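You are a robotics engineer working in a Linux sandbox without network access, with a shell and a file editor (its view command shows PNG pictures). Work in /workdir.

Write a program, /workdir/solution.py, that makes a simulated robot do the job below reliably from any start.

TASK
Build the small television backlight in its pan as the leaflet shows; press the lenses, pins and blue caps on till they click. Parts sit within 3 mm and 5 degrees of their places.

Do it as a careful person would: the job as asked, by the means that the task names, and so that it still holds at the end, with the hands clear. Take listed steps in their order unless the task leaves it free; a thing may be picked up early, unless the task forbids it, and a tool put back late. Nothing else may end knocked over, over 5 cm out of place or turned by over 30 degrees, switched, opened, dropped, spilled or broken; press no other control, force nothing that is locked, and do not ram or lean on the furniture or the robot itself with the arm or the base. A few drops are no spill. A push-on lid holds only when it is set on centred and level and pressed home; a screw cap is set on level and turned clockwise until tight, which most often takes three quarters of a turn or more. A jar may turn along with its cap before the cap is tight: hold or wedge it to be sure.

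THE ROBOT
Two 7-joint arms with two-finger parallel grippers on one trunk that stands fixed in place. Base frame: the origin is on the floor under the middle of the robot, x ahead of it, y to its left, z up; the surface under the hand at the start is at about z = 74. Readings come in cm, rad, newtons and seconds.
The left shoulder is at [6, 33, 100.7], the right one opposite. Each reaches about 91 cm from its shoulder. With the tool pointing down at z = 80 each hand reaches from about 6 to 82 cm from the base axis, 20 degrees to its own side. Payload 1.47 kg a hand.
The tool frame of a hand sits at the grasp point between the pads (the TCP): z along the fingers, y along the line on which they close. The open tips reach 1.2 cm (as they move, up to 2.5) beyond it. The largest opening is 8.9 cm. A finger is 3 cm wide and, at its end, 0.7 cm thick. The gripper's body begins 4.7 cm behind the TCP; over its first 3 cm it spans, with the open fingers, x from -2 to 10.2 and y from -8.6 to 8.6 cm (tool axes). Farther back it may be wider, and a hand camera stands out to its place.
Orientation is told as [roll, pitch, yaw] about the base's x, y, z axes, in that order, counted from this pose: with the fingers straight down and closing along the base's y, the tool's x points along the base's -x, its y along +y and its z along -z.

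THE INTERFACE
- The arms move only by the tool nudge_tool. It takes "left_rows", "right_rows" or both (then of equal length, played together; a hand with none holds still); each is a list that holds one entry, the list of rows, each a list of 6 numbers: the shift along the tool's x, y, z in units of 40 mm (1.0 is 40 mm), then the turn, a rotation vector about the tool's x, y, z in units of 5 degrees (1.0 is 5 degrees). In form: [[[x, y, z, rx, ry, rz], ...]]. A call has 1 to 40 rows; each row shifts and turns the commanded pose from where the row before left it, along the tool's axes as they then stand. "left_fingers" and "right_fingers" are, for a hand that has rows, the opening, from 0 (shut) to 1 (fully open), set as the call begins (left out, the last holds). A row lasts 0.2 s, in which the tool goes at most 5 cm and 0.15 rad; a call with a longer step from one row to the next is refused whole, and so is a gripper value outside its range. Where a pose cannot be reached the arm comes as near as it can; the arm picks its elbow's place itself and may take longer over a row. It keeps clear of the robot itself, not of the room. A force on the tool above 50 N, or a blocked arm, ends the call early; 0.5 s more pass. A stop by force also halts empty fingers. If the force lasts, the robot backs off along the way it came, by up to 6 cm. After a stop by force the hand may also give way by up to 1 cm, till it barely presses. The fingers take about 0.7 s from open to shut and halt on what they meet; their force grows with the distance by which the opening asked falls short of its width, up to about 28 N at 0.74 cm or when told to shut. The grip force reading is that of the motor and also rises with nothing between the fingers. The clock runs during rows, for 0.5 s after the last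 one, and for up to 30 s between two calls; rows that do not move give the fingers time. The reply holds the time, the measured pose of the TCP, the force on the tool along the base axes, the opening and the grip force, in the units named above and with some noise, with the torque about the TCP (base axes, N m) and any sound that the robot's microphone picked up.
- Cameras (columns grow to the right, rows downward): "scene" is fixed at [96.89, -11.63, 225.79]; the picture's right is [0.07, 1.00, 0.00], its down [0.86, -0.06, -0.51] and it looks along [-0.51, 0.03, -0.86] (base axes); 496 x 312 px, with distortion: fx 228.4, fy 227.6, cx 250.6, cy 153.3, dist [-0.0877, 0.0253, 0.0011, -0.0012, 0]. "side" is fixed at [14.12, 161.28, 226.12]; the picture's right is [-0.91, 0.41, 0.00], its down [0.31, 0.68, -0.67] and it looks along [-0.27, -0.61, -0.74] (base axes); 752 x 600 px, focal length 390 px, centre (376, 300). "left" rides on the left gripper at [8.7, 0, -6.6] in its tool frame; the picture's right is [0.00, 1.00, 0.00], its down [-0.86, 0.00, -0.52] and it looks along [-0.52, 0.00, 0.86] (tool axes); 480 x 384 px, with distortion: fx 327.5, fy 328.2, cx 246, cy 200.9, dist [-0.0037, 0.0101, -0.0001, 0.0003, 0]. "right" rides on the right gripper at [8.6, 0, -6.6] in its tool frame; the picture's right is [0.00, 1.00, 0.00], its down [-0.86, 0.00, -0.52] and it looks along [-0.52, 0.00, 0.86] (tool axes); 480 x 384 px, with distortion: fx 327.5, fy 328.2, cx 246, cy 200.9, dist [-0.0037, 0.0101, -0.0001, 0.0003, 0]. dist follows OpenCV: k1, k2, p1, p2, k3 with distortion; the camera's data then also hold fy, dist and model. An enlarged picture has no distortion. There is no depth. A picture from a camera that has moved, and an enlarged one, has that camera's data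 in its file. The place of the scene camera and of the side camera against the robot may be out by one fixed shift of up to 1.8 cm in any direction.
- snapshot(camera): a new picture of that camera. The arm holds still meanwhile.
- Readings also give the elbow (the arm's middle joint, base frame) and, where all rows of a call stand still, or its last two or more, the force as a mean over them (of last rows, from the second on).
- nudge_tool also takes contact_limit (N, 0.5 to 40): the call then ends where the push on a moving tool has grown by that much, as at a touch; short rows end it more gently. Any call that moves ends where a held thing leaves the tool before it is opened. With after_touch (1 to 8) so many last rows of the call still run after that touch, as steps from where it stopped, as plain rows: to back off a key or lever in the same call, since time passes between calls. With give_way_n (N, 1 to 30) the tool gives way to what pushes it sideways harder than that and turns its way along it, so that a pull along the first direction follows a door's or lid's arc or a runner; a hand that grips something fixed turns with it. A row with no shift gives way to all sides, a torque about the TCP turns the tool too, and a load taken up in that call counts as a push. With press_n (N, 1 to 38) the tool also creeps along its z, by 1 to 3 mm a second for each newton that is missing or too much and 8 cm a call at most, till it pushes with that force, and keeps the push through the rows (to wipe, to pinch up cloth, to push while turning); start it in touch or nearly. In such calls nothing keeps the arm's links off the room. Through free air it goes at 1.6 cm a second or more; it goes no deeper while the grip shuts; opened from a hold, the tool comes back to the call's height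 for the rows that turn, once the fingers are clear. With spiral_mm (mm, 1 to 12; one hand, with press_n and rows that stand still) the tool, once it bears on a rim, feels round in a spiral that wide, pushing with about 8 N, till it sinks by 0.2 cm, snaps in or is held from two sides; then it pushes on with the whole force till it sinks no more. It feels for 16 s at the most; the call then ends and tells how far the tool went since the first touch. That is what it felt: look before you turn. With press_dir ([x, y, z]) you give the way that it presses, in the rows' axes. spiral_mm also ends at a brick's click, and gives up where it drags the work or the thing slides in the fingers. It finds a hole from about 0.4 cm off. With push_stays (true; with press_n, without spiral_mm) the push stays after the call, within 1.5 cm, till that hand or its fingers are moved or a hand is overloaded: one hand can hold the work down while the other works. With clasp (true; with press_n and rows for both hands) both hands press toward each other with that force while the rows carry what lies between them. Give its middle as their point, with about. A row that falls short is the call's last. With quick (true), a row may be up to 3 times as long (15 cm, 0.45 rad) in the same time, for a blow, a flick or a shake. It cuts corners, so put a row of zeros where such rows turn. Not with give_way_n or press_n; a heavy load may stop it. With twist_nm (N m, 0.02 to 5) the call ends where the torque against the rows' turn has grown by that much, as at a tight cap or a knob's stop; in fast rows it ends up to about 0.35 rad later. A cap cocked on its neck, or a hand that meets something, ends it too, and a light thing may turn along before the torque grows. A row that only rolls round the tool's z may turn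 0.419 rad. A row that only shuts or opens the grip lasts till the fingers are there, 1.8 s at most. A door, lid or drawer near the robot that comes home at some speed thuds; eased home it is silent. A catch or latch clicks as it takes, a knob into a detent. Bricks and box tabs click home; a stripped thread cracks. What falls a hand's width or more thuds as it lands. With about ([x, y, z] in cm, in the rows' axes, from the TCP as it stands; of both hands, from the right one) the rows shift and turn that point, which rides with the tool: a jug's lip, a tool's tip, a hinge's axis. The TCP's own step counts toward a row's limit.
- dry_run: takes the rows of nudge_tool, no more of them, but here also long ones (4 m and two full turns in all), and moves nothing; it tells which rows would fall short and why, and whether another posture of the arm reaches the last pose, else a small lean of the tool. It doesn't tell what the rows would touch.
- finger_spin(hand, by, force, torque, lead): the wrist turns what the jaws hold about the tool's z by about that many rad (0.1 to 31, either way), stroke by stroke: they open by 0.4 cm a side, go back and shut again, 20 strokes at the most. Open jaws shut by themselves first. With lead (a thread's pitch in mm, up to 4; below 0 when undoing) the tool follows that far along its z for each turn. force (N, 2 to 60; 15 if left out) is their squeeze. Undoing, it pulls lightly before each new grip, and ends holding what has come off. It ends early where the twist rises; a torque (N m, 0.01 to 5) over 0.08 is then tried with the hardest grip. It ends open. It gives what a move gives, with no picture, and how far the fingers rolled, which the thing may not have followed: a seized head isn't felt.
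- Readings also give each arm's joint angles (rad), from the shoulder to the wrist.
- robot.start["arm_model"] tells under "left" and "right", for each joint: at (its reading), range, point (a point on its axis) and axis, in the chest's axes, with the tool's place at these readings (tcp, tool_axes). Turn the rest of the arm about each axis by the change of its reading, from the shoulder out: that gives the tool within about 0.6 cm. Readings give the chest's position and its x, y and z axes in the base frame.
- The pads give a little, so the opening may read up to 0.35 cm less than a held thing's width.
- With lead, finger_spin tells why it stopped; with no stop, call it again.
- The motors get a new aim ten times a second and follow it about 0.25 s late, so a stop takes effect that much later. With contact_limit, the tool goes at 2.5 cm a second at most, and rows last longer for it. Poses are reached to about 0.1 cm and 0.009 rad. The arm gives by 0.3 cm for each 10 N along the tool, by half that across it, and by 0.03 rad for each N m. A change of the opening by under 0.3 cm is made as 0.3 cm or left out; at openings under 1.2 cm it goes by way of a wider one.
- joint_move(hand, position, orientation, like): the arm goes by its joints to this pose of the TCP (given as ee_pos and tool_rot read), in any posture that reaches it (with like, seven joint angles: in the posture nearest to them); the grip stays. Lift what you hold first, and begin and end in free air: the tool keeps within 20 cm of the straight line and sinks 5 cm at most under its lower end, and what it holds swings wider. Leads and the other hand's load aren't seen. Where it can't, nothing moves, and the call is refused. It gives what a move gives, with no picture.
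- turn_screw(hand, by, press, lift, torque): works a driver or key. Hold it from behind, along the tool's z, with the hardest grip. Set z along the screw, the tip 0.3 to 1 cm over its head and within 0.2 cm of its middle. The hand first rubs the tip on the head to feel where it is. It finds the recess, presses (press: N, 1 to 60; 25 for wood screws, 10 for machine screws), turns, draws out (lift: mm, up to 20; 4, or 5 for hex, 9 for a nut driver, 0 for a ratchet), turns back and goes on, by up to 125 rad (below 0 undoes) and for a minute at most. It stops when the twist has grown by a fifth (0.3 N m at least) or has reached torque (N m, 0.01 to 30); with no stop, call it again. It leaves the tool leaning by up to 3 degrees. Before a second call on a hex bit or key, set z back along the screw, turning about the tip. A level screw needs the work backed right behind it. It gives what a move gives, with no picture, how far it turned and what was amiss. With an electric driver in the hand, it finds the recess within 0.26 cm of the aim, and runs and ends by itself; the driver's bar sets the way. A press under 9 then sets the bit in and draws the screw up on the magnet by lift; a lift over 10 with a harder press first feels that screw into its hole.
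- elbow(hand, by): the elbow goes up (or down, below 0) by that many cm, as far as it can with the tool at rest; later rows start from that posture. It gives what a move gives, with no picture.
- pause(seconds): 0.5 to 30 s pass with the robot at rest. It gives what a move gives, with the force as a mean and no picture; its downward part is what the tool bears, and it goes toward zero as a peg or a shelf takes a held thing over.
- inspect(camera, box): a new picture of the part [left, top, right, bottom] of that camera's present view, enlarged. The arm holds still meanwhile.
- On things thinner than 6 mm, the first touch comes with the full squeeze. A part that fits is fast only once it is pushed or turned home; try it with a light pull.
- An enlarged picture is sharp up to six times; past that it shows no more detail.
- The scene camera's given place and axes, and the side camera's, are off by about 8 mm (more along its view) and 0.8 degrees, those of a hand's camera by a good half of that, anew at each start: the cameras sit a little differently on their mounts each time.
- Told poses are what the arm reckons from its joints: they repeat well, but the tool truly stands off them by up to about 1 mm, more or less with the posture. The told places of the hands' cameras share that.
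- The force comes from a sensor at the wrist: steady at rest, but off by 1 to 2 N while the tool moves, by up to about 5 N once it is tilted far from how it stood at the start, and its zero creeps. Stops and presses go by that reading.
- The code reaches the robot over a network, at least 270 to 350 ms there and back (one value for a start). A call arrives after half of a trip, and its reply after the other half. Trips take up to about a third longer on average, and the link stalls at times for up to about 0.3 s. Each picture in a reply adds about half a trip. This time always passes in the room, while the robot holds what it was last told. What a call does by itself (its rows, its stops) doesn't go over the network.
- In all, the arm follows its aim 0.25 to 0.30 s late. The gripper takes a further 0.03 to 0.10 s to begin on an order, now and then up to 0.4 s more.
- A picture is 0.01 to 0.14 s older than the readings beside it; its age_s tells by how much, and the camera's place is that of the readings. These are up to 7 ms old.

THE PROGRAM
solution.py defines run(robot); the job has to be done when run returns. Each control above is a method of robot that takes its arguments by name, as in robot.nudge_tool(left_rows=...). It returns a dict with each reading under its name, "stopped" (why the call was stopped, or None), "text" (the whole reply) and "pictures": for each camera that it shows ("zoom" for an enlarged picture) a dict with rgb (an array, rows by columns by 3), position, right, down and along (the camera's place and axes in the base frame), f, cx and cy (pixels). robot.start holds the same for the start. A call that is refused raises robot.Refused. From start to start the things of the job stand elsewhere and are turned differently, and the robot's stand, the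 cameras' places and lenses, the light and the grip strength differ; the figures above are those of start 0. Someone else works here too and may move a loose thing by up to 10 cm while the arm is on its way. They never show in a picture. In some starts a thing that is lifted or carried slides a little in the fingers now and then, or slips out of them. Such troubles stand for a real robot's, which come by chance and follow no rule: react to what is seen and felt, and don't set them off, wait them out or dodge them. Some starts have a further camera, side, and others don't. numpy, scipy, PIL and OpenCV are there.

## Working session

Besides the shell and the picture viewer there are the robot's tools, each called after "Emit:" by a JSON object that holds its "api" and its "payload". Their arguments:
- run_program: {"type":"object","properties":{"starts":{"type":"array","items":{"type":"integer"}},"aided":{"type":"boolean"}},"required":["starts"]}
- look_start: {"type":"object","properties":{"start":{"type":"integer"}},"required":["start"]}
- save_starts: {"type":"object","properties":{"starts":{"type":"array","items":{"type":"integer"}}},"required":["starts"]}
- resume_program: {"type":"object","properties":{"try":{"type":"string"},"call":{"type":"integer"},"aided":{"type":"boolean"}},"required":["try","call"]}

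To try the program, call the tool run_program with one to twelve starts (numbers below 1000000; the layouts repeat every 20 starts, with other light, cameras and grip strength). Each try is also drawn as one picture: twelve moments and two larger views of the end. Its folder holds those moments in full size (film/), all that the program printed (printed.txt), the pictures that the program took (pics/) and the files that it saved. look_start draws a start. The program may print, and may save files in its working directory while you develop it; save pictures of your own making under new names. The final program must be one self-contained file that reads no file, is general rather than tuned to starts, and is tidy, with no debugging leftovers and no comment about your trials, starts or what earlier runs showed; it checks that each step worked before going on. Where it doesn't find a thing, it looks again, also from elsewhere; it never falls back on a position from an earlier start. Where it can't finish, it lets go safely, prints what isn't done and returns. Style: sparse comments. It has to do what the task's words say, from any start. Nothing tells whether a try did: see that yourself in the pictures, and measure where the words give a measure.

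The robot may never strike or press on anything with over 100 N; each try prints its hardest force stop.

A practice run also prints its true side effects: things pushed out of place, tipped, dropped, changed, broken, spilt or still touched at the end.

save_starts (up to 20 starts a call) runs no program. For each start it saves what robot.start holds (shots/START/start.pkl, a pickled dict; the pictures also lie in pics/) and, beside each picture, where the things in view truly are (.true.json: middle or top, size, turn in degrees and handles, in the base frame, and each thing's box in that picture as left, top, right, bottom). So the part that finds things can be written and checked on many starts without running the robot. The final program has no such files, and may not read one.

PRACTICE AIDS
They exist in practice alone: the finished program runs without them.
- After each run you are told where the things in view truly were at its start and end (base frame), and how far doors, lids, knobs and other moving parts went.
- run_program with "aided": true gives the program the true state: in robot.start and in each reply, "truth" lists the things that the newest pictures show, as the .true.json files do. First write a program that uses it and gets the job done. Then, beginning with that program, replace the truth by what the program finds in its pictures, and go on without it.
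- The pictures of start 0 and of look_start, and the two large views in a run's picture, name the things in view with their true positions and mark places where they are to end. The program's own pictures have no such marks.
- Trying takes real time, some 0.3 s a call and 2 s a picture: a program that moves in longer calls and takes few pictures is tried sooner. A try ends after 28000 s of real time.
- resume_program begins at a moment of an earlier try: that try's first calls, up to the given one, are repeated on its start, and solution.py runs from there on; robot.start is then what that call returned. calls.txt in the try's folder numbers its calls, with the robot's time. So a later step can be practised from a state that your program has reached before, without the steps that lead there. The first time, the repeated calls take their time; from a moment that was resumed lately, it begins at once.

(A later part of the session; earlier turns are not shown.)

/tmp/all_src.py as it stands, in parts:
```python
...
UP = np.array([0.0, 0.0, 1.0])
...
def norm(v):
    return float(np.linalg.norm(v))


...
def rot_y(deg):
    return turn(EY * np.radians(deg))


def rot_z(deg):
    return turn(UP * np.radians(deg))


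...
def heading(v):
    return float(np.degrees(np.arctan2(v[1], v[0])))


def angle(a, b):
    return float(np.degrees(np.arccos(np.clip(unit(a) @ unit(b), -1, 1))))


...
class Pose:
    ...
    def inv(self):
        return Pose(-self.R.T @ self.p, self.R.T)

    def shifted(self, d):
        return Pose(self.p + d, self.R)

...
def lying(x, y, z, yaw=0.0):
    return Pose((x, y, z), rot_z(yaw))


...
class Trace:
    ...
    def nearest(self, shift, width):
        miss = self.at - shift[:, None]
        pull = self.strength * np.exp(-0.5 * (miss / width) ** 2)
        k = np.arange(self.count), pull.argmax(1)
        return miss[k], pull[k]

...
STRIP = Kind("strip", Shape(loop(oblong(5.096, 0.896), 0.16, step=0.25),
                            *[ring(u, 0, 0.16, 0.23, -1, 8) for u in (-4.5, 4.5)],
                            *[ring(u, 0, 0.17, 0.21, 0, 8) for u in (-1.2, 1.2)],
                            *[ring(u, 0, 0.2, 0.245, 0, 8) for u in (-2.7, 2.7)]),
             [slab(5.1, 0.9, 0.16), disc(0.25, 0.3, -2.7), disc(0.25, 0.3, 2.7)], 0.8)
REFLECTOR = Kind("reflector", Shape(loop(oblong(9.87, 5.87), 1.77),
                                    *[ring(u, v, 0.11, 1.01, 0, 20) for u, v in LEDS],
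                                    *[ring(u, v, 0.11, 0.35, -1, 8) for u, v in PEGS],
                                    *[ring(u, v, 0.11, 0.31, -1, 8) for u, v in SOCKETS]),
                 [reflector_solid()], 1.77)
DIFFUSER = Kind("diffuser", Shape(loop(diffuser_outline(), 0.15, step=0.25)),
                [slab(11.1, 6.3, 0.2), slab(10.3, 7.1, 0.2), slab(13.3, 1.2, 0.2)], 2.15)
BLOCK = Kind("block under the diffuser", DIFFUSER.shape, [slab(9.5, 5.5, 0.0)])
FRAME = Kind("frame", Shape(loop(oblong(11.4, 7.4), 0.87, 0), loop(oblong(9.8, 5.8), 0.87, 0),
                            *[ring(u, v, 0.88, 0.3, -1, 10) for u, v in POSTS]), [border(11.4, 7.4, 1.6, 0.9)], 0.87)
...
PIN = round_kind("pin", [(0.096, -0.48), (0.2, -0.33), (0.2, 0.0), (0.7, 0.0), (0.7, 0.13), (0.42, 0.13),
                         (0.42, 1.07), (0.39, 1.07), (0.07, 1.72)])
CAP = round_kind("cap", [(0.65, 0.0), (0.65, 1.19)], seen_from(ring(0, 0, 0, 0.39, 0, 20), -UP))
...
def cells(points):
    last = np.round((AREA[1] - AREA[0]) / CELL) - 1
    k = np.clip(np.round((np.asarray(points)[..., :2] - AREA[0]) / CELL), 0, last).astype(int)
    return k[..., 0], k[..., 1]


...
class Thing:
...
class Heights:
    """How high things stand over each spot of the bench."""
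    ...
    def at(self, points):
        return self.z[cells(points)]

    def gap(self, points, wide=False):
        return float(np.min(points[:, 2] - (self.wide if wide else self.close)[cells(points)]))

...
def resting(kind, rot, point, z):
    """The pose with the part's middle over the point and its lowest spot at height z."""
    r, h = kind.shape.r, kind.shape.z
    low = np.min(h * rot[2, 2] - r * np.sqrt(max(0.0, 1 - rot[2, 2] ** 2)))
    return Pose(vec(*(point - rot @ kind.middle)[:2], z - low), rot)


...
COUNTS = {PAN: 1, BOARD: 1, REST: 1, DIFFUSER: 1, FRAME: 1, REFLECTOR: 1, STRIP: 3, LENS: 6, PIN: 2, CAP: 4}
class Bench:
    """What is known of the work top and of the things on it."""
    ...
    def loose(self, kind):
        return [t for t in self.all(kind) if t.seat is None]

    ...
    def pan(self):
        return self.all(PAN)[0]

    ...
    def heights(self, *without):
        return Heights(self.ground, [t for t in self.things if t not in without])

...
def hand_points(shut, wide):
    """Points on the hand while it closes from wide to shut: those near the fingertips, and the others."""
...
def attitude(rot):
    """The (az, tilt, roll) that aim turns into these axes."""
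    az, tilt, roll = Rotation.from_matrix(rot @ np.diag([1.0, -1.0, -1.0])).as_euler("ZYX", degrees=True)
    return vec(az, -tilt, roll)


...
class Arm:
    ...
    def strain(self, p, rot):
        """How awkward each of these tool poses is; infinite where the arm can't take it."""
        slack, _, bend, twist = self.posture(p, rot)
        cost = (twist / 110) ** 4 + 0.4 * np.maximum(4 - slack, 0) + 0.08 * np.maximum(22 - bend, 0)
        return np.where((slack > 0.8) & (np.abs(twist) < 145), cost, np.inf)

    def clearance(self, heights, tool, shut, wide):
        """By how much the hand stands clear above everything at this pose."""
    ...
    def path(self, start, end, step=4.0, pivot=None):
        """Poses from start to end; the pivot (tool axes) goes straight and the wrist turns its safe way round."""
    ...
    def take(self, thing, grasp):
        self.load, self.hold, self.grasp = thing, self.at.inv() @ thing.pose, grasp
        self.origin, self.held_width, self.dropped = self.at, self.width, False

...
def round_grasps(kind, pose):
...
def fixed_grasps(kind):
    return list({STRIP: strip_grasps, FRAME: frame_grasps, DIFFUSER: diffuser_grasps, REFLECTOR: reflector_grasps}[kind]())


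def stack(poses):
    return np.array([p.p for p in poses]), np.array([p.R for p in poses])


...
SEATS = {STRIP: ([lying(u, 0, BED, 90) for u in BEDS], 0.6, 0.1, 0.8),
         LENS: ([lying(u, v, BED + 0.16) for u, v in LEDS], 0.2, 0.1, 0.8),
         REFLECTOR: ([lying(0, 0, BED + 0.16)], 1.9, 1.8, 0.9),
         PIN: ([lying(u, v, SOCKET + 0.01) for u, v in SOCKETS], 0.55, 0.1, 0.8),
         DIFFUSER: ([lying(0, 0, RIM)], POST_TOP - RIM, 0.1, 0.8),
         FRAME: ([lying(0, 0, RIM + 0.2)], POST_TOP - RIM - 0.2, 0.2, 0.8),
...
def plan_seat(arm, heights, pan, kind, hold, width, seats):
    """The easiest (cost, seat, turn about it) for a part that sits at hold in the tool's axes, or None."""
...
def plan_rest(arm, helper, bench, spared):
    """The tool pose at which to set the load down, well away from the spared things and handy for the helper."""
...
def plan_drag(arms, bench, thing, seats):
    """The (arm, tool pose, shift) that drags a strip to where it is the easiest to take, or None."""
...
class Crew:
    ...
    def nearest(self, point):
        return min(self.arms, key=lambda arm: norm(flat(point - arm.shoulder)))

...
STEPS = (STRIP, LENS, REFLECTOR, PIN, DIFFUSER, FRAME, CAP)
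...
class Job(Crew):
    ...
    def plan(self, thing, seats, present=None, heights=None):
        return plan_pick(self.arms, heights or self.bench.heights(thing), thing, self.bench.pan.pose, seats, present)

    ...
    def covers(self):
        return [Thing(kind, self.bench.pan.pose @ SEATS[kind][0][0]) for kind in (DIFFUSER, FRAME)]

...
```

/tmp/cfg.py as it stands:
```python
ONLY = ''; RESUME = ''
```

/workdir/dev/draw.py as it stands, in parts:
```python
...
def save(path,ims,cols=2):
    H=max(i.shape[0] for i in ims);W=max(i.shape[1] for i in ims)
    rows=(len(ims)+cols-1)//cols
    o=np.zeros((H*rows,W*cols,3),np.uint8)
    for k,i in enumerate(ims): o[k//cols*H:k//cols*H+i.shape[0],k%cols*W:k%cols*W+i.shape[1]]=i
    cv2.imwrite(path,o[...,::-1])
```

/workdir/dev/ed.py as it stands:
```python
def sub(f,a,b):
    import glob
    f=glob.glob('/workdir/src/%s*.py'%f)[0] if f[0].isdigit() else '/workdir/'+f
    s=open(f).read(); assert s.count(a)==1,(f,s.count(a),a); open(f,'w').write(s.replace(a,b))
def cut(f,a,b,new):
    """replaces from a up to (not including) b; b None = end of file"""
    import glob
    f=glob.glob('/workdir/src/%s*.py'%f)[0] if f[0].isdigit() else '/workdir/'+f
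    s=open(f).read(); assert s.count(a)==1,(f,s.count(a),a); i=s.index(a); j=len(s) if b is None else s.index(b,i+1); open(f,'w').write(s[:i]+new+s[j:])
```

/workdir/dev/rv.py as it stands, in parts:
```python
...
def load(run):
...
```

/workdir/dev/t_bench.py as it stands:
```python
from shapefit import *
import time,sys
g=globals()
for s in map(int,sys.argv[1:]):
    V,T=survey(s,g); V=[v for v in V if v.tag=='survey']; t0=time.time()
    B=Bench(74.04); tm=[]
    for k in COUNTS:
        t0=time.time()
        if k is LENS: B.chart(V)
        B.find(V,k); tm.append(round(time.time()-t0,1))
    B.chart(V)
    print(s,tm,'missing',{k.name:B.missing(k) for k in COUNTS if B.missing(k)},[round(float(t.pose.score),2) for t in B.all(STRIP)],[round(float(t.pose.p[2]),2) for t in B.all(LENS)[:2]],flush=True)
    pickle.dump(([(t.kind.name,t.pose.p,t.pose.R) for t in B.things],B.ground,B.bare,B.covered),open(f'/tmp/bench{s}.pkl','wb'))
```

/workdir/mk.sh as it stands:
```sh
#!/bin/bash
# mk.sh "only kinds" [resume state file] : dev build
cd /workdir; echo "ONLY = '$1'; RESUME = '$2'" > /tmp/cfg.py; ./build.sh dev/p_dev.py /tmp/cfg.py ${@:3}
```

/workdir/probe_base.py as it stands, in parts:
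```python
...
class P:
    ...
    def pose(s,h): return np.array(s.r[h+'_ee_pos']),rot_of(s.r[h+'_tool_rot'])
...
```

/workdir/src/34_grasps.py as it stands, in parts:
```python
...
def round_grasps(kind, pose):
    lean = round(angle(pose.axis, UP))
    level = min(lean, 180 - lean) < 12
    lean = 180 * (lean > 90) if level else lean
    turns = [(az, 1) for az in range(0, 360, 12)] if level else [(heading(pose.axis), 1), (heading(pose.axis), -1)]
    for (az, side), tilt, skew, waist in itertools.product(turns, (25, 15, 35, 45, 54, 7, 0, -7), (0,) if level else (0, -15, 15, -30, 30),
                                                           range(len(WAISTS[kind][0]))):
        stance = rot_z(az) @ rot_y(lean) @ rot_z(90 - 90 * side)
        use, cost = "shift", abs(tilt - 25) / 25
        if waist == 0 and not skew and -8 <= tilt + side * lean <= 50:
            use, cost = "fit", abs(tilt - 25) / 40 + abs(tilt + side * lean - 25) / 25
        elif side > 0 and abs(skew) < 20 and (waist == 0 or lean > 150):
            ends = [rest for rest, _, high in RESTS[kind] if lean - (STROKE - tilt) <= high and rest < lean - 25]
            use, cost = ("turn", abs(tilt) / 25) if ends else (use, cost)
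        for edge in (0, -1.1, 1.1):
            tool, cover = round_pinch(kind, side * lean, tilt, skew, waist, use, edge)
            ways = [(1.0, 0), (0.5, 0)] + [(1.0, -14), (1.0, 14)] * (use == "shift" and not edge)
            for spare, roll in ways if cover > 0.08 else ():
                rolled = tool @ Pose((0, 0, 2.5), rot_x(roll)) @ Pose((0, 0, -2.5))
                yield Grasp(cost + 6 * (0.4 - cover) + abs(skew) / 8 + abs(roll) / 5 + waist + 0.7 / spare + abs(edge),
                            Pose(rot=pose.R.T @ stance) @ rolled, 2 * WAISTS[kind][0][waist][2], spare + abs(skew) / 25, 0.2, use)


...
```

```bash
cd /workdir; cat > dev/t_plan.py <<'E'
from shapefit import *
import time,sys
g=globals()
class R: pass
def mkjob(s):
    r=R(); r.start=pickle.load(open(f'/workdir/shots/{s%20}/start.pkl','rb')); J=Job(r)
    th,gr,bare,tr=pickle.load(open(f'/tmp/bench{s}.pkl','rb')); K={k.name:k for k in list(COUNTS)+[BLOCK]}
    B=J.bench=Bench(74.04); B.things=[Thing(K[n],Pose(p,R_)) for n,p,R_ in th]; B.ground,B.bare,B.covered=gr,bare,tr
    for t in B.things:
        k,P=t.kind,t.pose; lean=angle(P.axis,UP)
        if k in (STRIP,FRAME,REFLECTOR) and lean<4 and P.p[2]<74.4: t.pose=lying(*P.p[:2],74.04,P.yaw)
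        if k in (CAP,PIN):
            l=0 if k is CAP and (lean<20 or lean>160) else 90 if k is CAP else 106
            t.pose=resting(k,rot_z(heading(P.axis))@rot_y(l),t.middle,74.04)
    return J
def desc(t,P):
    c,arm,gr=P; at=attitude((t.pose@gr.pose).R)
    return f'{arm.side[0]} {c:.1f} {gr.use} az{at[0]:.0f} t{at[1]:.0f} r{at[2]:.0f}'
if __name__=='__main__':
  for s in map(int,sys.argv[1:]):
    J=mkjob(s); B=J.bench; t0=time.time(); print('==',s,end='')
    for kind in STEPS:
        seats=list(SEATS[kind][0]); out=''
        if kind is DIFFUSER:
            for cap in B.loose(CAP):
                later = Heights(B.ground, [t for t in B.things if t is not cap and t.kind not in (DIFFUSER, FRAME)] + J.covers())
                beyond = np.abs(B.pan.pose.inv()(cap.middle)[:2]) - (11.3, 7.3)
                if beyond.max() < 2.5 or not J.plan(cap, [], heights=later):
                    P=J.plan(cap,[]); out+=f' [early cap @{cap.pose.p[:2].round()} {desc(cap,P) if P else "NONE"}]'; B.things.remove(cap)
        for t in sorted(B.loose(kind),key=lambda t:-t.pose.p[2]):
            P=J.plan(t,seats); seat=seats[0]; where=f'@{t.pose.p[0]:.0f},{t.pose.p[1]:.0f} lean{angle(t.pose.axis,UP):.0f}'
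            if P:
                c,arm,gr=P
                S=plan_seat(arm,B.heights(t),B.pan.pose,kind,gr.pose.inv(),gr.width,seats) if gr.use=='fit' else None
                if S: seat=S[1]
                if c>(6 if kind is not PIN else 20): out+=f' [{desc(t,P)}{"" if S or gr.use!="fit" else "!"} {where}]'
            else:
                out+=f' [NONE {where}'
                apart = lambda other: np.linalg.norm(other.pose(other.kind.underside) - t.middle, axis=1).min()
                for o in sorted([o for k in (STRIP, PIN, CAP, FRAME, REFLECTOR) for o in B.loose(k) if o is not t and apart(o) < 8],key=apart):
                    if J.plan(t, seats, heights=B.heights(t, o)) and J.plan(o, []):
                        c,arm,gr=J.plan(o,[]); arm.at=arm.goal=o.pose@gr.pose; arm.width=gr.width; arm.take(o,gr)
                        T=plan_rest(arm,J.nearest(B.pan.pose.p),B,[t,*J.covers()]); Q=T@arm.hold
                        out+=f' move {o.kind.name} {o.pose.p[:2].round()} y{o.pose.yaw:.0f} -> {Q.p[:2].round()} y{Q.yaw:.0f}'; o.pose=Q; break
                else:
                    t1=time.time(); D=kind is STRIP and plan_drag(J.arms,B,t,seats)
                    if D: t.pose=t.pose.shifted(D[2]); out+=f' drag {D[2][:2].round(1)} {attitude(D[1].R).round()} {time.time()-t1:.0f}s'
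                P=J.plan(t,seats); out+=f' then {desc(t,P) if P else None}]'
            seats.remove(seat); t.seat=seat; t.pose=B.pan.pose@seat
        if out: print('\n   ',kind.name,out,end='')
    print('  ',round(time.time()-t0,1),flush=True)
E
cd dev; (python3 t_plan.py 20 21 22 23 24 25 26 27 28 29 > /tmp/p1.txt 2>&1 &  python3 t_plan.py 30 31 32 33 34 35 36 37 38 39 > /tmp/p2.txt 2>&1; wait); cat /tmp/p1.txt /tmp/p2.txt | cut -c1-260
```

```text
== 20
    strip  [r 17.4 fit az-93 t-16 r26 @47,-43 lean25] [l 20.6 fit az-41 t28 r11! @75,9 lean10]   8.8
== 21
    diffuser  [early cap @[ 60. -17.] r 3.1 fit az12 t-0 r0]   7.8
== 22
    strip  [NONE @80,-9 lean0 drag [ 0.5 -7. ] [18. 20. -0.] 7s then r 24.1 fit az68 t45 r-0]
    diffuser  [early cap @[86. 15.] NONE]
    cap  [l 19.3 shift az-109 t7 r0 @72,14 lean90]   12.6
== 23
    strip  [NONE @60,-29 lean0 move frame [ 56. -38.] y98 -> [ 58. -44.] y-180 then r 2.4 fit az-37 t29 r0]   8.3
== 24
    strip  [r 26.4 shift az13 t-13 r3 @53,-24 lean28]
    pin  [l 21.7 shift az-39 t45 r-0 @84,-1 lean106]   9.0
== 25
    strip  [NONE @47,-32 lean0 move frame [ 56. -38.] y88 -> [ 56. -58.] y90 then l 1.9 fit az-91 t29 r-0]   11.1
== 26   8.3
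== 27
    cap  [l 9.0 turn az-4 t-0 r0 @62,-4 lean90]   5.8
== 28
    strip  [l 20.8 fit az-92 t-13 r28! @63,-17 lean27]
    diffuser  [early cap @[ 85. -16.] r 3.6 fit az24 t25 r0] [r 7.9 fit az-84 t15 r10 @84,-53 lean0]   3.9
== 29
    strip  [NONE @57,-41 lean5 then None]
    pin  [l 21.2 shift az-53 t7 r0 @66,0 lean106]   17.3
== 30   7.7
== 31   7.8
== 32
    reflector  [l 7.5 fit az94 t13 r-27 @86,22 lean0]
    diffuser  [early cap @[73.  3.] r 1.8 fit az48 t25 r0]   5.4
== 33
    diffuser  [early cap @[87. -7.] NONE]   5.1
== 34   7.5
== 35
    diffuser  [early cap @[ 57. -20.] r 4.0 fit az72 t35 r0]   7.7
== 36   7.4
== 37   7.0
== 38
    reflector  [r 6.7 fit az95 t13 r-27 @75,9 lean0]   7.6
== 39
    strip  [r 10.2 fit az71 t21 r1 @45,-56 lean2]   7.5
```

```bash
cd /workdir/dev; cat > /tmp/t3.py <<'E'
import sys; sys.path.insert(0,'/workdir/dev')
from t_plan import *
ims=[]
for s,xy in ((22,(86,15)),(33,(87,-7)),(29,(57,-41))):
    J=mkjob(s); B=J.bench
    t=min(B.things,key=lambda t:norm(t.pose.p[:2]-xy)+99*(t.kind in (FRAME,)));H=B.heights(t); print(s,t.kind.name,t.pose.p,B.pan.pose.p)
    z=np.clip((H.z-74)*40,0,255).astype(np.uint8)[::-1,::-1]; ims.append(cv2.resize(cv2.applyColorMap(z,cv2.COLORMAP_VIRIDIS)[...,::-1],None,fx=.5,fy=.5))
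    G=list(round_grasps(t.kind,t.pose)) if t.kind.round else fixed_grasps(t.kind)
    p,rot=stack([g.pose for g in G]); p,rot=t.pose(p),t.pose.R@rot
    for arm in J.arms:
        st=arm.strain(p,rot); ks=np.flatnonzero(np.isfinite(st))[:3000]
        gaps=[arm.clearance(H,Pose(p[k],rot[k]),G[k].width,G[k].wide) for k in ks]
        for i in np.argsort(gaps)[::-1][:3]:
            k=ks[i]; near,far=hand_points(round(G[k].width,1),round(G[k].wide,1)); T=Pose(p[k],rot[k]); F=T(far); j=np.argmin(F[:,2]-H.wide[cells(F)])
            print('  ',arm.side,len(ks),attitude(rot[k]).round(),round(gaps[i],2),round(H.gap(T(near)),2),round(H.gap(F,True),2),far[j],F[j])
save('/workdir/out/m.png',ims,2)
E
python3 /tmp/t3.py
```

```text
22 cap [85.794 14.974 74.04 ] [70.207 -5.974 74.166]
   left 106 [36. 54. -0.] -1.25 0.13 -0.95 [-1.8  -6.13 -2.65] [78.707 17.402 76.978]
   left 106 [36. 54. -0.] -1.25 0.13 -0.95 [-1.8  -6.13 -2.65] [78.707 17.402 76.978]
   left 106 [12. 35.  0.] -1.61 0.27 -1.31 [-1.8   -5.084 -2.65 ] [81.533 19.266 78.392]
33 cap [86.633 -7.096 74.04 ] [ 74.646 -17.605  74.032]
   right 62 [-0. 45. -0.] -0.67 0.29 -0.37 [-1.8    1.15  -3.602] [82.072 -8.246 78.459]
   right 62 [-0. 45. -0.] -0.68 0.28 -0.38 [-1.8  0.9 -3.6] [82.074 -7.996 78.458]
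   right 62 [-0. 45. -0.] -0.68 0.28 -0.38 [-1.8    1.15  -3.602] [81.912 -8.246 78.449]
29 strip [ 56.672 -40.779  74.021] [ 69.544 -13.176  74.054]
   right 3000 [ 23. -15.   6.] -0.39 -0.39 1.61 [ 1.6    3.5   -0.652] [ 63.368 -42.194  76.552]
   right 3000 [ 23. -15.   6.] -0.39 -0.39 1.61 [ 1.6    3.5   -0.652] [ 62.437 -42.559  76.55 ]
   right 3000 [18. 29.  6.] -0.39 -0.39 2.19 [-1.6    3.5   -0.652] [ 60.037 -43.465  76.232]
```

View /workdir/out/m.png

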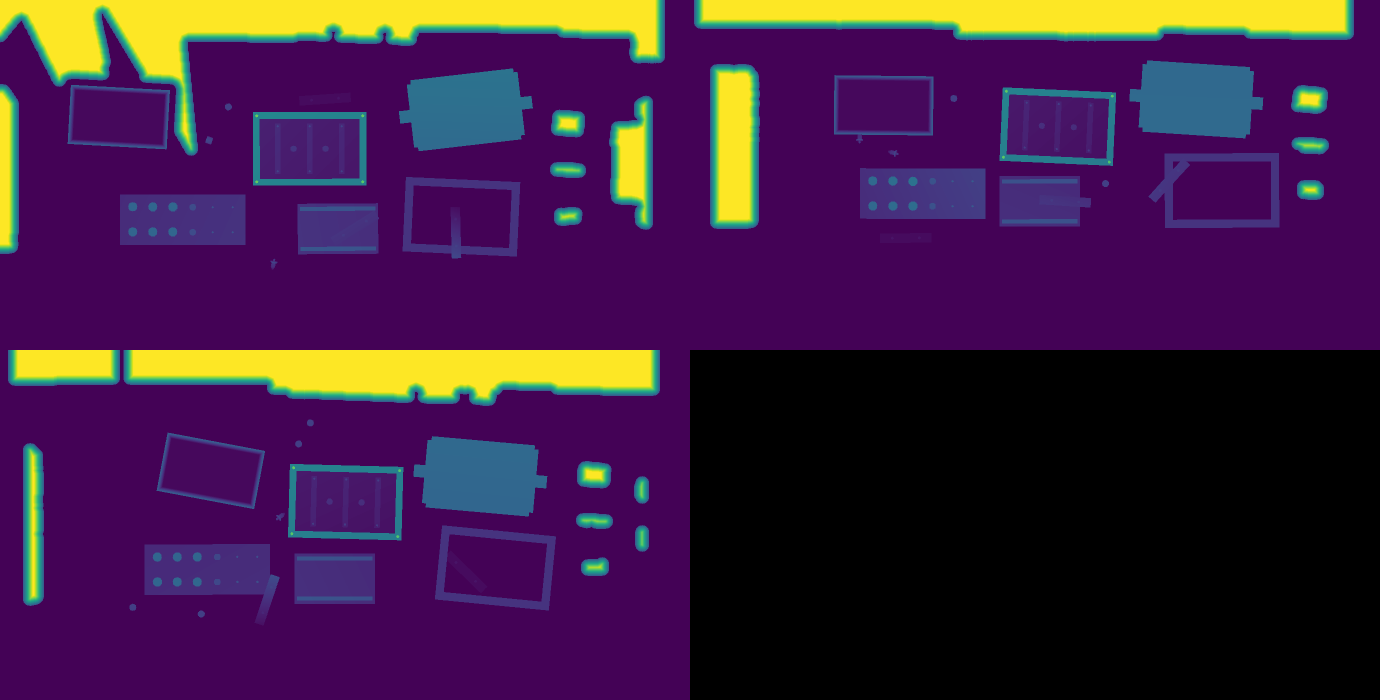

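```bash
cd /workdir; python3 - <<'E'
import sys; sys.path.insert(0,'dev')
from ed import *
sub('34',"(25, 15, 35, 45, 54, 7, 0, -7), (0,) if level","(25, 15, 32, 39, 46, 54, 7, 0, -7), (0,) if level")
E
cd dev; python3 t_plan.py 33; cd ..; ./mk.sh ""
```

```text
== 33   4.1
2033 lines
```

Emit:
{"api": "run_program", "payload": {"starts": [60,61,62,63,64,65,66,67]}}

```text
start 60: the program ran to its end; ended at 277 s after 133 calls; force stops 0; side effects: none; picture: runs/021_start60/film.png
truly, at the start (base frame, cm): small backlight pan middle [70.3, -17.2, 76.3], turned -91.0 degrees; short light strip middle [48.6, -25.0, 75.7], turned 49.0 degrees; short light strip middle [47.3, -43.3, 74.8], turned 4.0 degrees; short light strip middle [74.6, 8.6, 74.3], turned 54.0 degrees; small white reflector middle [73.3, 12.9, 74.9], turned -82.0 degrees; small diffuser middle [74.6, -45.0, 76.1], turned -91.0 degrees; black panel frame middle [55.2, -44.0, 74.4], turned -93.0 degrees; round lens middle [53.6, 19.5, 75.8], turned -90.0 degrees; round lens middle [53.6, 15.5, 75.8], turned -90.0 degrees; round lens middle [53.6, 11.5, 75.8], turned -90.0 degrees; round lens middle [58.6, 19.5, 75.8], turned -90.0 degrees; round lens middle [58.6, 15.5, 75.8], turned -90.0 degrees; round lens middle [58.6, 11.5, 75.8], turned -90.0 degrees; support pin middle [76.8, -1.2, 74.5], turned -139.0 degrees; support pin middle [69.2, -1.2, 74.5], turned 14.0 degrees; blue push cap middle [52.4, -5.8, 74.6], turned -142.0 degrees
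truly, at the end (base frame, cm): small backlight pan middle [70.3, -17.3, 76.3], turned -91.0 degrees; short light strip middle [70.5, -10.9, 74.9], turned 89.0 degrees; short light strip middle [74.4, 8.6, 74.3], turned 54.0 degrees; small white reflector middle [73.1, 12.9, 74.9], turned -82.0 degrees; small diffuser middle [74.6, -45.0, 76.1], turned -91.0 degrees; black panel frame middle [55.2, -44.0, 74.4], turned -93.0 degrees; support pin middle [76.8, -1.2, 74.5], turned -139.0 degrees; support pin middle [69.2, -1.2, 74.5], turned 14.0 degrees; blue push cap middle [81.5, -12.5, 74.6], turned 148.0 degrees; peg board middle [56.1, 9.5, 74.8], turned -90.0 degrees; silver tuner middle [56.6, -68.1, 74.8], turned -90.0 degrees; black loudspeaker middle [65.6, -67.5, 74.9], turned -92.0 degrees; orange lens pack middle [74.6, -67.5, 75.0], turned -95.0 degrees; white spares box inner wall middle [67.1, -78.7, 74.1], turned to 0.0 degrees (shut 90.0, open 0.0); leaflet middle [97.9, -14.8, 87.3], turned -100.0 degrees; white spares box right front ear middle [56.0, -84.1, 74.1], turned to -0.0 degrees (shut 90.0, open 0.0)
truly, parts that move: white spares box inner wall turns from 90 (shut) to 0 (open) degrees: 0 at the start, 0 to 0 on the way, 0 at the end; white spares box right front ear turns from 90 (shut) to 0 (open) degrees: -0 at the start, -0 to -0 on the way, -0 at the end
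                                                                                                                                                                                                                                                                                                                                                                                                                                                                                                                                                                                                                                                                                                                                                                                                                                                                                                                                                                                                                                                                                                                                                                                                                                                                                                                                                                                                                                                                                                                                                                                                                                                                                                                                                                                                                                                                                                                                                                                                                                                                                                                                                                                                                                                                                                                                                                                                                                                                                                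         END {'strip': 1, 'lens': 6, 'reflector': 1, 'pin': 2, 'diffuser': 1, 'frame': 1, 'cap': 4}

start 61: the program ran to its end; ended at 1174 s after 659 calls; force stops 0; side effects: none; picture: runs/021_start61/film.png
truly, at the start (base frame, cm): small backlight pan middle [69.3, -16.1, 76.3], turned 90.0 degrees; short light strip middle [72.3, 14.9, 75.2], turned -35.0 degrees; short light strip middle [61.0, 9.1, 75.5], turned 152.0 degrees; short light strip middle [49.5, -19.4, 75.8], turned -33.0 degrees; small white reflector middle [69.0, 13.1, 74.9], turned 179.0 degrees; small diffuser middle [73.1, -48.8, 76.1], turned -84.0 degrees; black panel frame middle [54.7, -47.7, 74.4], turned -94.0 degrees; round lens middle [48.6, 19.5, 75.8], turned -90.0 degrees; round lens middle [48.6, 15.5, 75.8], turned -90.0 degrees; round lens middle [48.6, 11.5, 75.8], turned -90.0 degrees; round lens middle [53.6, 19.5, 75.8], turned -90.0 degrees; round lens middle [53.6, 15.5, 75.8], turned -90.0 degrees; round lens middle [53.6, 11.5, 75.8], turned -90.0 degrees; support pin middle [59.9, -1.0, 74.5], turned -132.0 degrees; support pin middle [59.3, 21.5, 74.5], turned 159.0 degrees; blue push cap middle [44.1, -6.6, 74.6], turned 28.0 degrees
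truly, at the end (base frame, cm): small backlight pan middle [69.2, -17.0, 76.3], turned 91.0 degrees; short light strip middle [69.4, -23.4, 74.9], turned -89.0 degrees; short light strip middle [69.3, -17.0, 74.9], turned 91.0 degrees; short light strip middle [69.2, -10.6, 74.9], turned -89.0 degrees; small white reflector middle [69.3, -16.9, 75.7], turned 90.0 degrees; small diffuser middle [69.3, -17.0, 76.9], turned 91.0 degrees; black panel frame middle [69.2, -17.0, 77.4], turned 90.0 degrees; blue push cap middle [76.0, -27.5, 78.5], turned 37.0 degrees; blue push cap middle [62.8, -27.7, 78.5], turned -12.0 degrees; white tray middle [59.6, 52.5, 75.2], turned -90.0 degrees; silver tuner middle [51.6, -68.1, 74.8], turned -90.0 degrees; black loudspeaker middle [60.6, -67.5, 74.9], turned -92.0 degrees; plate rest middle [73.1, -48.8, 75.0], turned -84.0 degrees; white spares box inner wall middle [62.1, -78.7, 74.1], turned to 0.0 degrees (shut 90.0, open 0.0); white spares box wall top middle [62.1, -81.4, 74.1], turned to -0.0 degrees (shut 90.0, open 0.0); white spares box right side middle [51.0, -94.8, 74.1], turned to 0.0 degrees (shut 90.0, open 0.0)
truly, parts that move: white spares box inner wall turns from 90 (shut) to 0 (open) degrees: 0 at the start, 0 to 0 on the way, 0 at the end; white spares box right side turns from 90 (shut) to 0 (open) degrees: 0 at the start, 0 to 0 on the way, 0 at the end; white spares box wall top turns from 90 (shut) to 0 (open) degrees: -0 at the start, -0 to -0 on the way, -0 at the end
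                                                                                                                                                                                                                                                                                                                                                                                                                                                                                                                                                                                                                                                                                                                                                                                                                                                                                                                                                                                                                                                                                                                                                                                                                                                                                                                                                                                                                                                                                                                                                                                                                                                                                                                                                                                                                                                                                                                                                                                                                                                                                                                                                                                                                                                                                                                                                                                                                                                                                                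                                                                                             END {}

start 62: the program ran to its end; ended at 341 s after 186 calls; force stops 0; side effects: none; picture: runs/021_start62/film.png
truly, at the start (base frame, cm): small backlight pan middle [70.1, -6.0, 76.3], turned -90.0 degrees; short light strip middle [54.2, -15.1, 75.0], turned 32.0 degrees; short light strip middle [80.0, -9.1, 74.2], turned -176.0 degrees; short light strip middle [53.3, -35.3, 74.8], turned 91.0 degrees; small white reflector middle [76.6, 32.4, 74.9], turned 87.0 degrees; small diffuser middle [77.9, -37.3, 76.1], turned -83.0 degrees; black panel frame middle [56.5, -36.4, 74.4], turned -93.0 degrees; round lens middle [53.6, 29.5, 75.8], turned -90.0 degrees; round lens middle [53.6, 25.5, 75.8], turned -90.0 degrees; round lens middle [53.6, 21.5, 75.8], turned -90.0 degrees; round lens middle [58.6, 29.5, 75.8], turned -90.0 degrees; round lens middle [58.6, 25.5, 75.8], turned -90.0 degrees; round lens middle [58.6, 21.5, 75.8], turned -90.0 degrees; support pin middle [47.0, 1.2, 74.5], turned 104.0 degrees; blue push cap middle [78.4, 10.2, 74.6], turned -131.0 degrees; blue push cap middle [48.6, 18.2, 74.6], turned 135.0 degrees
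truly, at the end (base frame, cm): small backlight pan middle [70.1, -6.0, 76.3], turned -90.0 degrees; short light strip middle [70.1, 0.4, 74.9], turned 90.0 degrees; short light strip middle [82.1, -18.7, 74.2], turned 180.0 degrees; short light strip middle [70.1, -12.4, 74.9], turned 90.0 degrees; small white reflector middle [76.6, 32.4, 74.9], turned 87.0 degrees; small diffuser middle [77.9, -37.3, 76.1], turned -83.0 degrees; black panel frame middle [56.5, -36.4, 74.4], turned -93.0 degrees; support pin middle [77.8, 0.2, 74.5], turned 151.0 degrees; blue push cap middle [78.4, 10.2, 74.6], turned -131.0 degrees; blue push cap middle [71.8, 14.1, 74.6], turned -72.0 degrees; white tray middle [64.6, 62.5, 75.2], turned -90.0 degrees; strip rest middle [54.1, -11.7, 74.8], turned -89.0 degrees; leaflet middle [100.8, -7.2, 87.3], turned -93.0 degrees; orange lens pack middle [74.6, -57.5, 75.0], turned -95.0 degrees; black loudspeaker middle [65.6, -57.5, 74.9], turned -92.0 degrees; silver tuner middle [56.6, -58.1, 74.8], turned -90.0 degrees
truly, parts that move: white spares box inner wall turns from 90 (shut) to 0 (open) degrees: 0 at the start, 0 to 0 on the way, 0 at the end; white spares box right front ear turns from 90 (shut) to 0 (open) degrees: -0 at the start, -0 to -0 on the way, -0 at the end; white spares box wall top turns from 90 (shut) to 0 (open) degrees: -0 at the start, -0 to -0 on the way, -0 at the end
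                                                                                                                                                                                                                                                                                                                                                                                                                                                                                                                                                                                                                                                                                                                                                                                                                                                                                                                                                                                                                                                                                                                                                                                                                                                                                                                                                                                                                                                                                                                                                                                                                                                                                                                                                                                                                                                                                                                                                                                                                                                                                                                                                                                                                                                                                                                                                                                                                                                                                                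         END {'strip': 1, 'lens': 6, 'reflector': 1, 'pin': 2, 'diffuser': 1, 'frame': 1, 'cap': 4}

start 63: the program ran to its end; ended at 374 s after 214 calls; force stops 0; side effects: none; picture: runs/021_start63/film.png
truly, at the start (base frame, cm): small backlight pan middle [71.7, -7.8, 76.3], turned -90.0 degrees; short light strip middle [53.6, -8.9, 75.6], turned -109.0 degrees; short light strip middle [57.8, -36.1, 74.2], turned -6.0 degrees; short light strip middle [60.2, -29.3, 74.2], turned -127.0 degrees; small white reflector middle [69.8, 17.1, 74.9], turned -98.0 degrees; small diffuser middle [80.7, -38.1, 76.1], turned -74.0 degrees; black panel frame middle [56.0, -38.0, 74.6], turned 98.0 degrees; round lens middle [53.6, 29.5, 75.8], turned -90.0 degrees; round lens middle [53.6, 25.5, 75.8], turned -90.0 degrees; round lens middle [53.6, 21.5, 75.8], turned -90.0 degrees; round lens middle [58.6, 29.5, 75.8], turned -90.0 degrees; round lens middle [58.6, 25.5, 75.8], turned -90.0 degrees; round lens middle [58.6, 21.5, 75.8], turned -90.0 degrees; support pin middle [48.6, 36.6, 73.5], turned 146.0 degrees; support pin middle [50.1, 13.8, 74.8], turned 131.0 degrees; blue push cap middle [64.7, 30.8, 74.6], turned 180.0 degrees
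truly, at the end (base frame, cm): small backlight pan middle [71.8, -7.8, 76.3], turned -89.0 degrees; short light strip middle [71.7, -1.5, 74.9], turned -90.0 degrees; short light strip middle [71.9, -14.3, 74.9], turned -89.0 degrees; short light strip middle [60.2, -29.3, 74.2], turned -127.0 degrees; small white reflector middle [72.2, 26.2, 74.9], turned -98.0 degrees; small diffuser middle [80.7, -38.1, 76.1], turned -74.0 degrees; black panel frame middle [56.0, -38.0, 74.6], turned 98.0 degrees; blue push cap middle [82.8, -7.1, 74.6], turned 177.0 degrees; blue push cap middle [57.7, -17.4, 74.6], turned -2.0 degrees; white tray middle [64.6, 62.5, 75.2], turned -90.0 degrees; silver tuner middle [56.6, -58.1, 74.8], turned -90.0 degrees; black loudspeaker middle [65.6, -57.5, 74.9], turned -92.0 degrees; strip rest middle [55.5, -5.1, 74.8], turned -84.0 degrees; orange lens pack middle [74.6, -57.5, 75.0], turned -95.0 degrees; white spares box inner wall middle [67.1, -68.7, 74.1], turned to 0.0 degrees (shut 90.0, open 0.0); peg board middle [56.1, 19.5, 74.8], turned -90.0 degrees
truly, parts that move: white spares box inner wall turns from 90 (shut) to 0 (open) degrees: 0 at the start, 0 to 0 on the way, 0 at the end; white spares box wall top turns from 90 (shut) to 0 (open) degrees: -0 at the start, -0 to -0 on the way, -0 at the end; white spares box right front ear turns from 90 (shut) to 0 (open) degrees: -0 at the start, -0 to -0 on the way, -0 at the end; white spares box front wall turns from 90 (shut) to 0 (open) degrees: -0 at the start, -0 to -0 on the way, -0 at the end; white spares box right side turns from 90 (shut) to 0 (open) degrees: 0 at the start, 0 to 0 on the way, 0 at the end
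                                                                                                                                                                                                                                                                                                                                                                                                                                                                                                                                                                                                                                                                                                                                                                                                                                                                                                                                                                                                                                                                                                                                                                                                                                                                                                                                                                                                                                                                                                                                                                                                                                                                                                                                                                                                                                                                                                                                                                                                                                                                                                                                                                                                                                                                                                                                                                                                                                                                                                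         END {'strip': 1, 'lens': 6, 'reflector': 1, 'pin': 2, 'diffuser': 1, 'frame': 1, 'cap': 4}

start 64: the program ran to its end; ended at 449 s after 240 calls; force stops 0; side effects: none; picture: runs/021_start64/film.png
truly, at the start (base frame, cm): small backlight pan middle [71.3, -10.1, 76.3], turned -85.0 degrees; short light strip middle [66.7, 21.6, 75.6], turned 145.0 degrees; short light strip middle [59.9, -37.2, 74.7], turned 133.0 degrees; short light strip middle [52.7, -24.2, 74.6], turned 96.0 degrees; small white reflector middle [71.8, 17.5, 74.9], turned -87.0 degrees; small diffuser middle [81.3, -36.9, 76.1], turned -89.0 degrees; black panel frame middle [57.9, -42.4, 74.4], turned -78.0 degrees; round lens middle [53.6, 24.5, 75.8], turned -90.0 degrees; round lens middle [53.6, 20.5, 75.8], turned -90.0 degrees; round lens middle [53.6, 16.5, 75.8], turned -90.0 degrees; round lens middle [58.6, 24.5, 75.8], turned -90.0 degrees; round lens middle [58.6, 20.5, 75.8], turned -90.0 degrees; round lens middle [58.6, 16.5, 75.8], turned -90.0 degrees; support pin middle [84.6, -1.6, 74.5], turned -90.0 degrees; support pin middle [48.8, 6.7, 74.5], turned 113.0 degrees; blue push cap middle [84.0, 13.6, 74.6], turned 170.0 degrees
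truly, at the end (base frame, cm): small backlight pan middle [71.3, -10.1, 76.3], turned -85.0 degrees; short light strip middle [70.9, -3.8, 74.9], turned 95.0 degrees; short light strip middle [71.4, -10.2, 74.9], turned 95.0 degrees; short light strip middle [52.6, -23.5, 74.9], turned -77.0 degrees; small white reflector middle [71.8, 17.5, 74.9], turned -87.0 degrees; small diffuser middle [81.3, -36.9, 76.1], turned -89.0 degrees; black panel frame middle [57.9, -42.4, 74.4], turned -78.0 degrees; support pin middle [84.6, -1.6, 74.5], turned -90.0 degrees; blue push cap middle [84.0, 13.6, 74.6], turned 170.0 degrees; blue push cap middle [64.7, 4.6, 74.6], turned -15.0 degrees; silver tuner middle [56.6, -63.1, 74.8], turned -90.0 degrees; white tray middle [64.6, 57.5, 75.2], turned -90.0 degrees; black loudspeaker middle [65.6, -62.5, 74.9], turned -92.0 degrees; orange lens pack middle [74.6, -62.5, 75.0], turned -95.0 degrees; white spares box inner wall middle [67.1, -73.7, 74.1], turned to 0.0 degrees (shut 90.0, open 0.0); white spares box right front ear middle [56.0, -79.1, 74.1], turned to -0.0 degrees (shut 90.0, open 0.0)
truly, parts that move: white spares box right front ear turns from 90 (shut) to 0 (open) degrees: -0 at the start, -0 to -0 on the way, -0 at the end; white spares box inner wall turns from 90 (shut) to 0 (open) degrees: 0 at the start, 0 to 0 on the way, 0 at the end; white spares box wall top turns from 90 (shut) to 0 (open) degrees: -0 at the start, -0 to -0 on the way, -0 at the end; white spares box front wall turns from 90 (shut) to 0 (open) degrees: -0 at the start, -0 to -0 on the way, -0 at the end; white spares box left front ear turns from 90 (shut) to 0 (open) degrees: -0 at the start, -0 to -0 on the way, -0 at the end
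                                                                                                                                                                                                                                                                                                                                                                                                                                                                                                                                                                                                                                                                                                                                                                                                                                                                                                                                                                                                                                                                                                                                                                                                                                                                                                                                                                                                                                                                                                                                                                                                                                                                                                                                                                                                                                                                                                                                                                                                                                                                                                                                                                                                                                                                                                                                                                                                                                                                                                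         END {'strip': 1, 'lens': 6, 'reflector': 1, 'pin': 2, 'diffuser': 1, 'frame': 1, 'cap': 4}

start 65: the program ran to its end; ended at 993 s after 538 calls; force stops 0; side effects: none; picture: runs/021_start65/film.png
truly, at the start (base frame, cm): small backlight pan middle [71.8, -12.1, 76.3], turned -98.0 degrees; short light strip middle [57.1, -34.1, 74.2], turned -9.0 degrees; short light strip middle [47.5, -32.5, 74.2], turned 179.0 degrees; short light strip middle [70.4, 13.5, 75.4], turned -79.0 degrees; small white reflector middle [73.5, 17.4, 74.9], turned -85.0 degrees; small diffuser middle [74.5, -42.9, 76.1], turned -86.0 degrees; black panel frame middle [55.8, -38.3, 74.4], turned -92.0 degrees; round lens middle [53.6, 24.5, 75.8], turned -90.0 degrees; round lens middle [53.6, 20.5, 75.8], turned -90.0 degrees; round lens middle [53.6, 16.5, 75.8], turned -90.0 degrees; round lens middle [58.6, 24.5, 75.8], turned -90.0 degrees; round lens middle [58.6, 20.5, 75.8], turned -90.0 degrees; round lens middle [58.6, 16.5, 75.8], turned -90.0 degrees; support pin middle [50.0, 2.7, 74.5], turned 83.0 degrees; support pin middle [48.0, 25.0, 74.5], turned -129.0 degrees; blue push cap middle [63.8, 18.0, 74.6], turned 173.0 degrees
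truly, at the end (base frame, cm): small backlight pan middle [71.3, -12.0, 76.3], turned -98.0 degrees; short light strip middle [70.4, -18.3, 74.9], turned -98.0 degrees; short light strip middle [71.4, -12.0, 74.9], turned -98.0 degrees; short light strip middle [72.2, -5.6, 74.9], turned -98.0 degrees; small white reflector middle [71.3, -12.1, 75.7], turned -97.0 degrees; small diffuser middle [71.4, -12.0, 76.9], turned 82.0 degrees; black panel frame middle [71.3, -12.0, 77.4], turned -98.0 degrees; blue push cap middle [63.3, -21.6, 78.5], turned 111.0 degrees; silver tuner middle [56.6, -63.1, 74.8], turned -90.0 degrees; white tray middle [64.6, 57.5, 75.2], turned -90.0 degrees; black loudspeaker middle [65.6, -62.5, 74.9], turned -92.0 degrees; orange lens pack middle [74.6, -62.5, 75.0], turned -95.0 degrees; white spares box inner wall middle [67.1, -73.7, 74.1], turned to 0.0 degrees (shut 90.0, open 0.0); white spares box right front ear middle [56.0, -79.1, 74.1], turned to -0.0 degrees (shut 90.0, open 0.0); white spares box wall top middle [67.1, -76.4, 74.1], turned to -0.0 degrees (shut 90.0, open 0.0); plate rest middle [74.5, -42.9, 75.0], turned -86.0 degrees
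truly, parts that move: white spares box inner wall turns from 90 (shut) to 0 (open) degrees: 0 at the start, 0 to 0 on the way, 0 at the end; white spares box right front ear turns from 90 (shut) to 0 (open) degrees: -0 at the start, -0 to -0 on the way, -0 at the end; white spares box wall top turns from 90 (shut) to 0 (open) degrees: -0 at the start, -0 to -0 on the way, -0 at the end; white spares box front wall turns from 90 (shut) to 0 (open) degrees: -0 at the start, -0 to -0 on the way, -0 at the end; white spares box right side turns from 90 (shut) to 0 (open) degrees: 0 at the start, 0 to 0 on the way, 0 at the end
                                                                                                                                                                                                                                                                                                                                                                                                                                                                                                                                                                                                                                                                                                                                                                                                                                                                                                                                                                                                                                                                                                                                                                                                                                                                                                                                                                                                                                                                                                                                                                                                                                                                                                                                                                                                                                       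                                                                                                                                                                                                                                                                                                                                                                                                                                                                                                                                                                                                                                                                                                                                                      END {}

start 66: the program ran to its end; ended at 957 s after 505 calls; force stops 0; side effects: none; picture: runs/021_start66/film.png
truly, at the start (base frame, cm): small backlight pan middle [69.5, -27.1, 76.3], turned 92.0 degrees; short light strip middle [50.6, -16.8, 74.6], turned -107.0 degrees; short light strip middle [76.4, -5.6, 75.9], turned -45.0 degrees; short light strip middle [47.5, -37.9, 74.2], turned -171.0 degrees; small white reflector middle [73.2, 3.2, 74.9], turned -95.0 degrees; small diffuser middle [74.6, -54.5, 76.1], turned -90.0 degrees; black panel frame middle [57.0, -59.2, 74.4], turned -75.0 degrees; round lens middle [53.6, 9.5, 75.8], turned -90.0 degrees; round lens middle [53.6, 5.5, 75.8], turned -90.0 degrees; round lens middle [53.6, 1.5, 75.8], turned -90.0 degrees; round lens middle [58.6, 9.5, 75.8], turned -90.0 degrees; round lens middle [58.6, 5.5, 75.8], turned -90.0 degrees; round lens middle [58.6, 1.5, 75.8], turned -90.0 degrees; support pin middle [67.1, -13.0, 74.5], turned -114.0 degrees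; support pin middle [64.7, -12.0, 74.5], turned 168.0 degrees; blue push cap middle [47.8, -7.8, 74.6], turned -58.0 degrees
truly, at the end (base frame, cm): small backlight pan middle [69.3, -26.9, 76.3], turned 91.0 degrees; short light strip middle [69.2, -20.5, 74.9], turned -89.0 degrees; short light strip middle [69.4, -33.3, 74.9], turned -89.0 degrees; small white reflector middle [69.3, -26.9, 75.7], turned -89.0 degrees; small diffuser middle [69.3, -26.9, 76.9], turned -89.0 degrees; black panel frame middle [69.4, -26.9, 77.4], turned -89.0 degrees; blue push cap middle [62.5, -16.5, 78.5], turned -34.0 degrees; blue push cap middle [62.9, -37.7, 78.5], turned -67.0 degrees; white tray middle [64.6, 42.5, 75.2], turned -90.0 degrees; silver tuner middle [56.6, -78.1, 74.8], turned -90.0 degrees; plate rest middle [74.6, -54.5, 75.0], turned -90.0 degrees; black loudspeaker middle [65.6, -77.5, 74.9], turned -92.0 degrees; orange lens pack middle [74.6, -77.5, 75.0], turned -95.0 degrees; strip rest middle [53.6, -26.5, 74.8], turned -92.0 degrees; white spares box inner wall middle [67.1, -88.7, 74.1], turned to 0.0 degrees (shut 90.0, open 0.0); white spares box front wall middle [67.1, -94.2, 74.1], turned to -0.0 degrees (shut 90.0, open 0.0)
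truly, parts that move: white spares box inner wall turns from 90 (shut) to 0 (open) degrees: 0 at the start, 0 to 0 on the way, 0 at the end; white spares box front wall turns from 90 (shut) to 0 (open) degrees: -0 at the start, -0 to -0 on the way, -0 at the end
                                                                                                                                                                                                                                                                                                                                                                                                                                                                                                                                                                                                                                                                                                                                                                                                                                                                                                                                                                                                                                                                                                                                                                                                                                                                                                                                                                                                                                                                                                                                                                                                                                                                                                                                                                                                                                                                                                                                                                                                                                                                                                                                                                                                                       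                                                                                                                                                                                                                                                                                                                                                                      END {}

start 67: the program ran to its end; ended at 555 s after 306 calls; force stops 0; side effects: none; picture: runs/021_start67/film.png
truly, at the start (base frame, cm): small backlight pan middle [68.7, -27.8, 76.3], turned -89.0 degrees; short light strip middle [70.4, -10.3, 74.2], turned -63.0 degrees; short light strip middle [52.3, -39.1, 75.0], turned 3.0 degrees; short light strip middle [54.3, -55.2, 74.2], turned 10.0 degrees; small white reflector middle [88.1, 5.5, 74.9], turned -179.0 degrees; small diffuser middle [74.3, -57.7, 76.1], turned -97.0 degrees; black panel frame middle [55.5, -53.2, 74.4], turned -86.0 degrees; round lens middle [53.6, 9.5, 75.8], turned -90.0 degrees; round lens middle [53.6, 5.5, 75.8], turned -90.0 degrees; round lens middle [53.6, 1.5, 75.8], turned -90.0 degrees; round lens middle [58.6, 9.5, 75.8], turned -90.0 degrees; round lens middle [58.6, 5.5, 75.8], turned -90.0 degrees; round lens middle [58.6, 1.5, 75.8], turned -90.0 degrees; support pin middle [46.8, -14.4, 74.5], turned 65.0 degrees; support pin middle [70.3, 2.4, 74.5], turned 157.0 degrees; blue push cap middle [50.1, -8.2, 74.6], turned 134.0 degrees
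truly, at the end (base frame, cm): small backlight pan middle [68.3, -27.9, 76.3], turned -88.0 degrees; short light strip middle [68.0, -21.5, 74.9], turned -88.0 degrees; short light strip middle [68.2, -27.9, 74.9], turned 92.0 degrees; short light strip middle [68.4, -34.2, 74.9], turned 92.0 degrees; small white reflector middle [88.1, 5.5, 74.9], turned -179.0 degrees; small diffuser middle [74.3, -57.7, 76.1], turned -97.0 degrees; black panel frame middle [55.5, -53.2, 74.4], turned -86.0 degrees; round lens middle [63.0, -23.9, 74.8], turned -41.0 degrees; round lens middle [70.9, -27.8, 75.3], turned -142.0 degrees; round lens middle [71.1, -34.1, 75.3], turned -106.0 degrees; round lens middle [65.3, -21.6, 75.3], turned -94.0 degrees; round lens middle [70.7, -21.4, 75.3], turned -118.0 degrees; round lens middle [64.5, -8.5, 74.4], turned 171.0 degrees; support pin middle [46.8, -14.4, 74.5], turned 65.0 degrees; support pin middle [70.3, 2.4, 74.5], turned 157.0 degrees; blue push cap middle [50.1, -8.2, 74.6], turned 134.0 degrees
                                                                                                                                                                                                                                                                                                                                                                                                                                                                                                                                                                                                                                                                                                                                                                                                                                                                                                                                                                                                                                                                                                                                                                                                                                                                                                                                                                                         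                                                                                                                                                                                                                                                                                                                                                                                                                                                                                                                                                                                                                                                                                                                                                                                                                                                                                                                                                                                                                                                                                                                            END {'lens': 2, 'reflector': 1, 'pin': 2, 'diffuser': 1, 'frame': 1, 'cap': 4}
```

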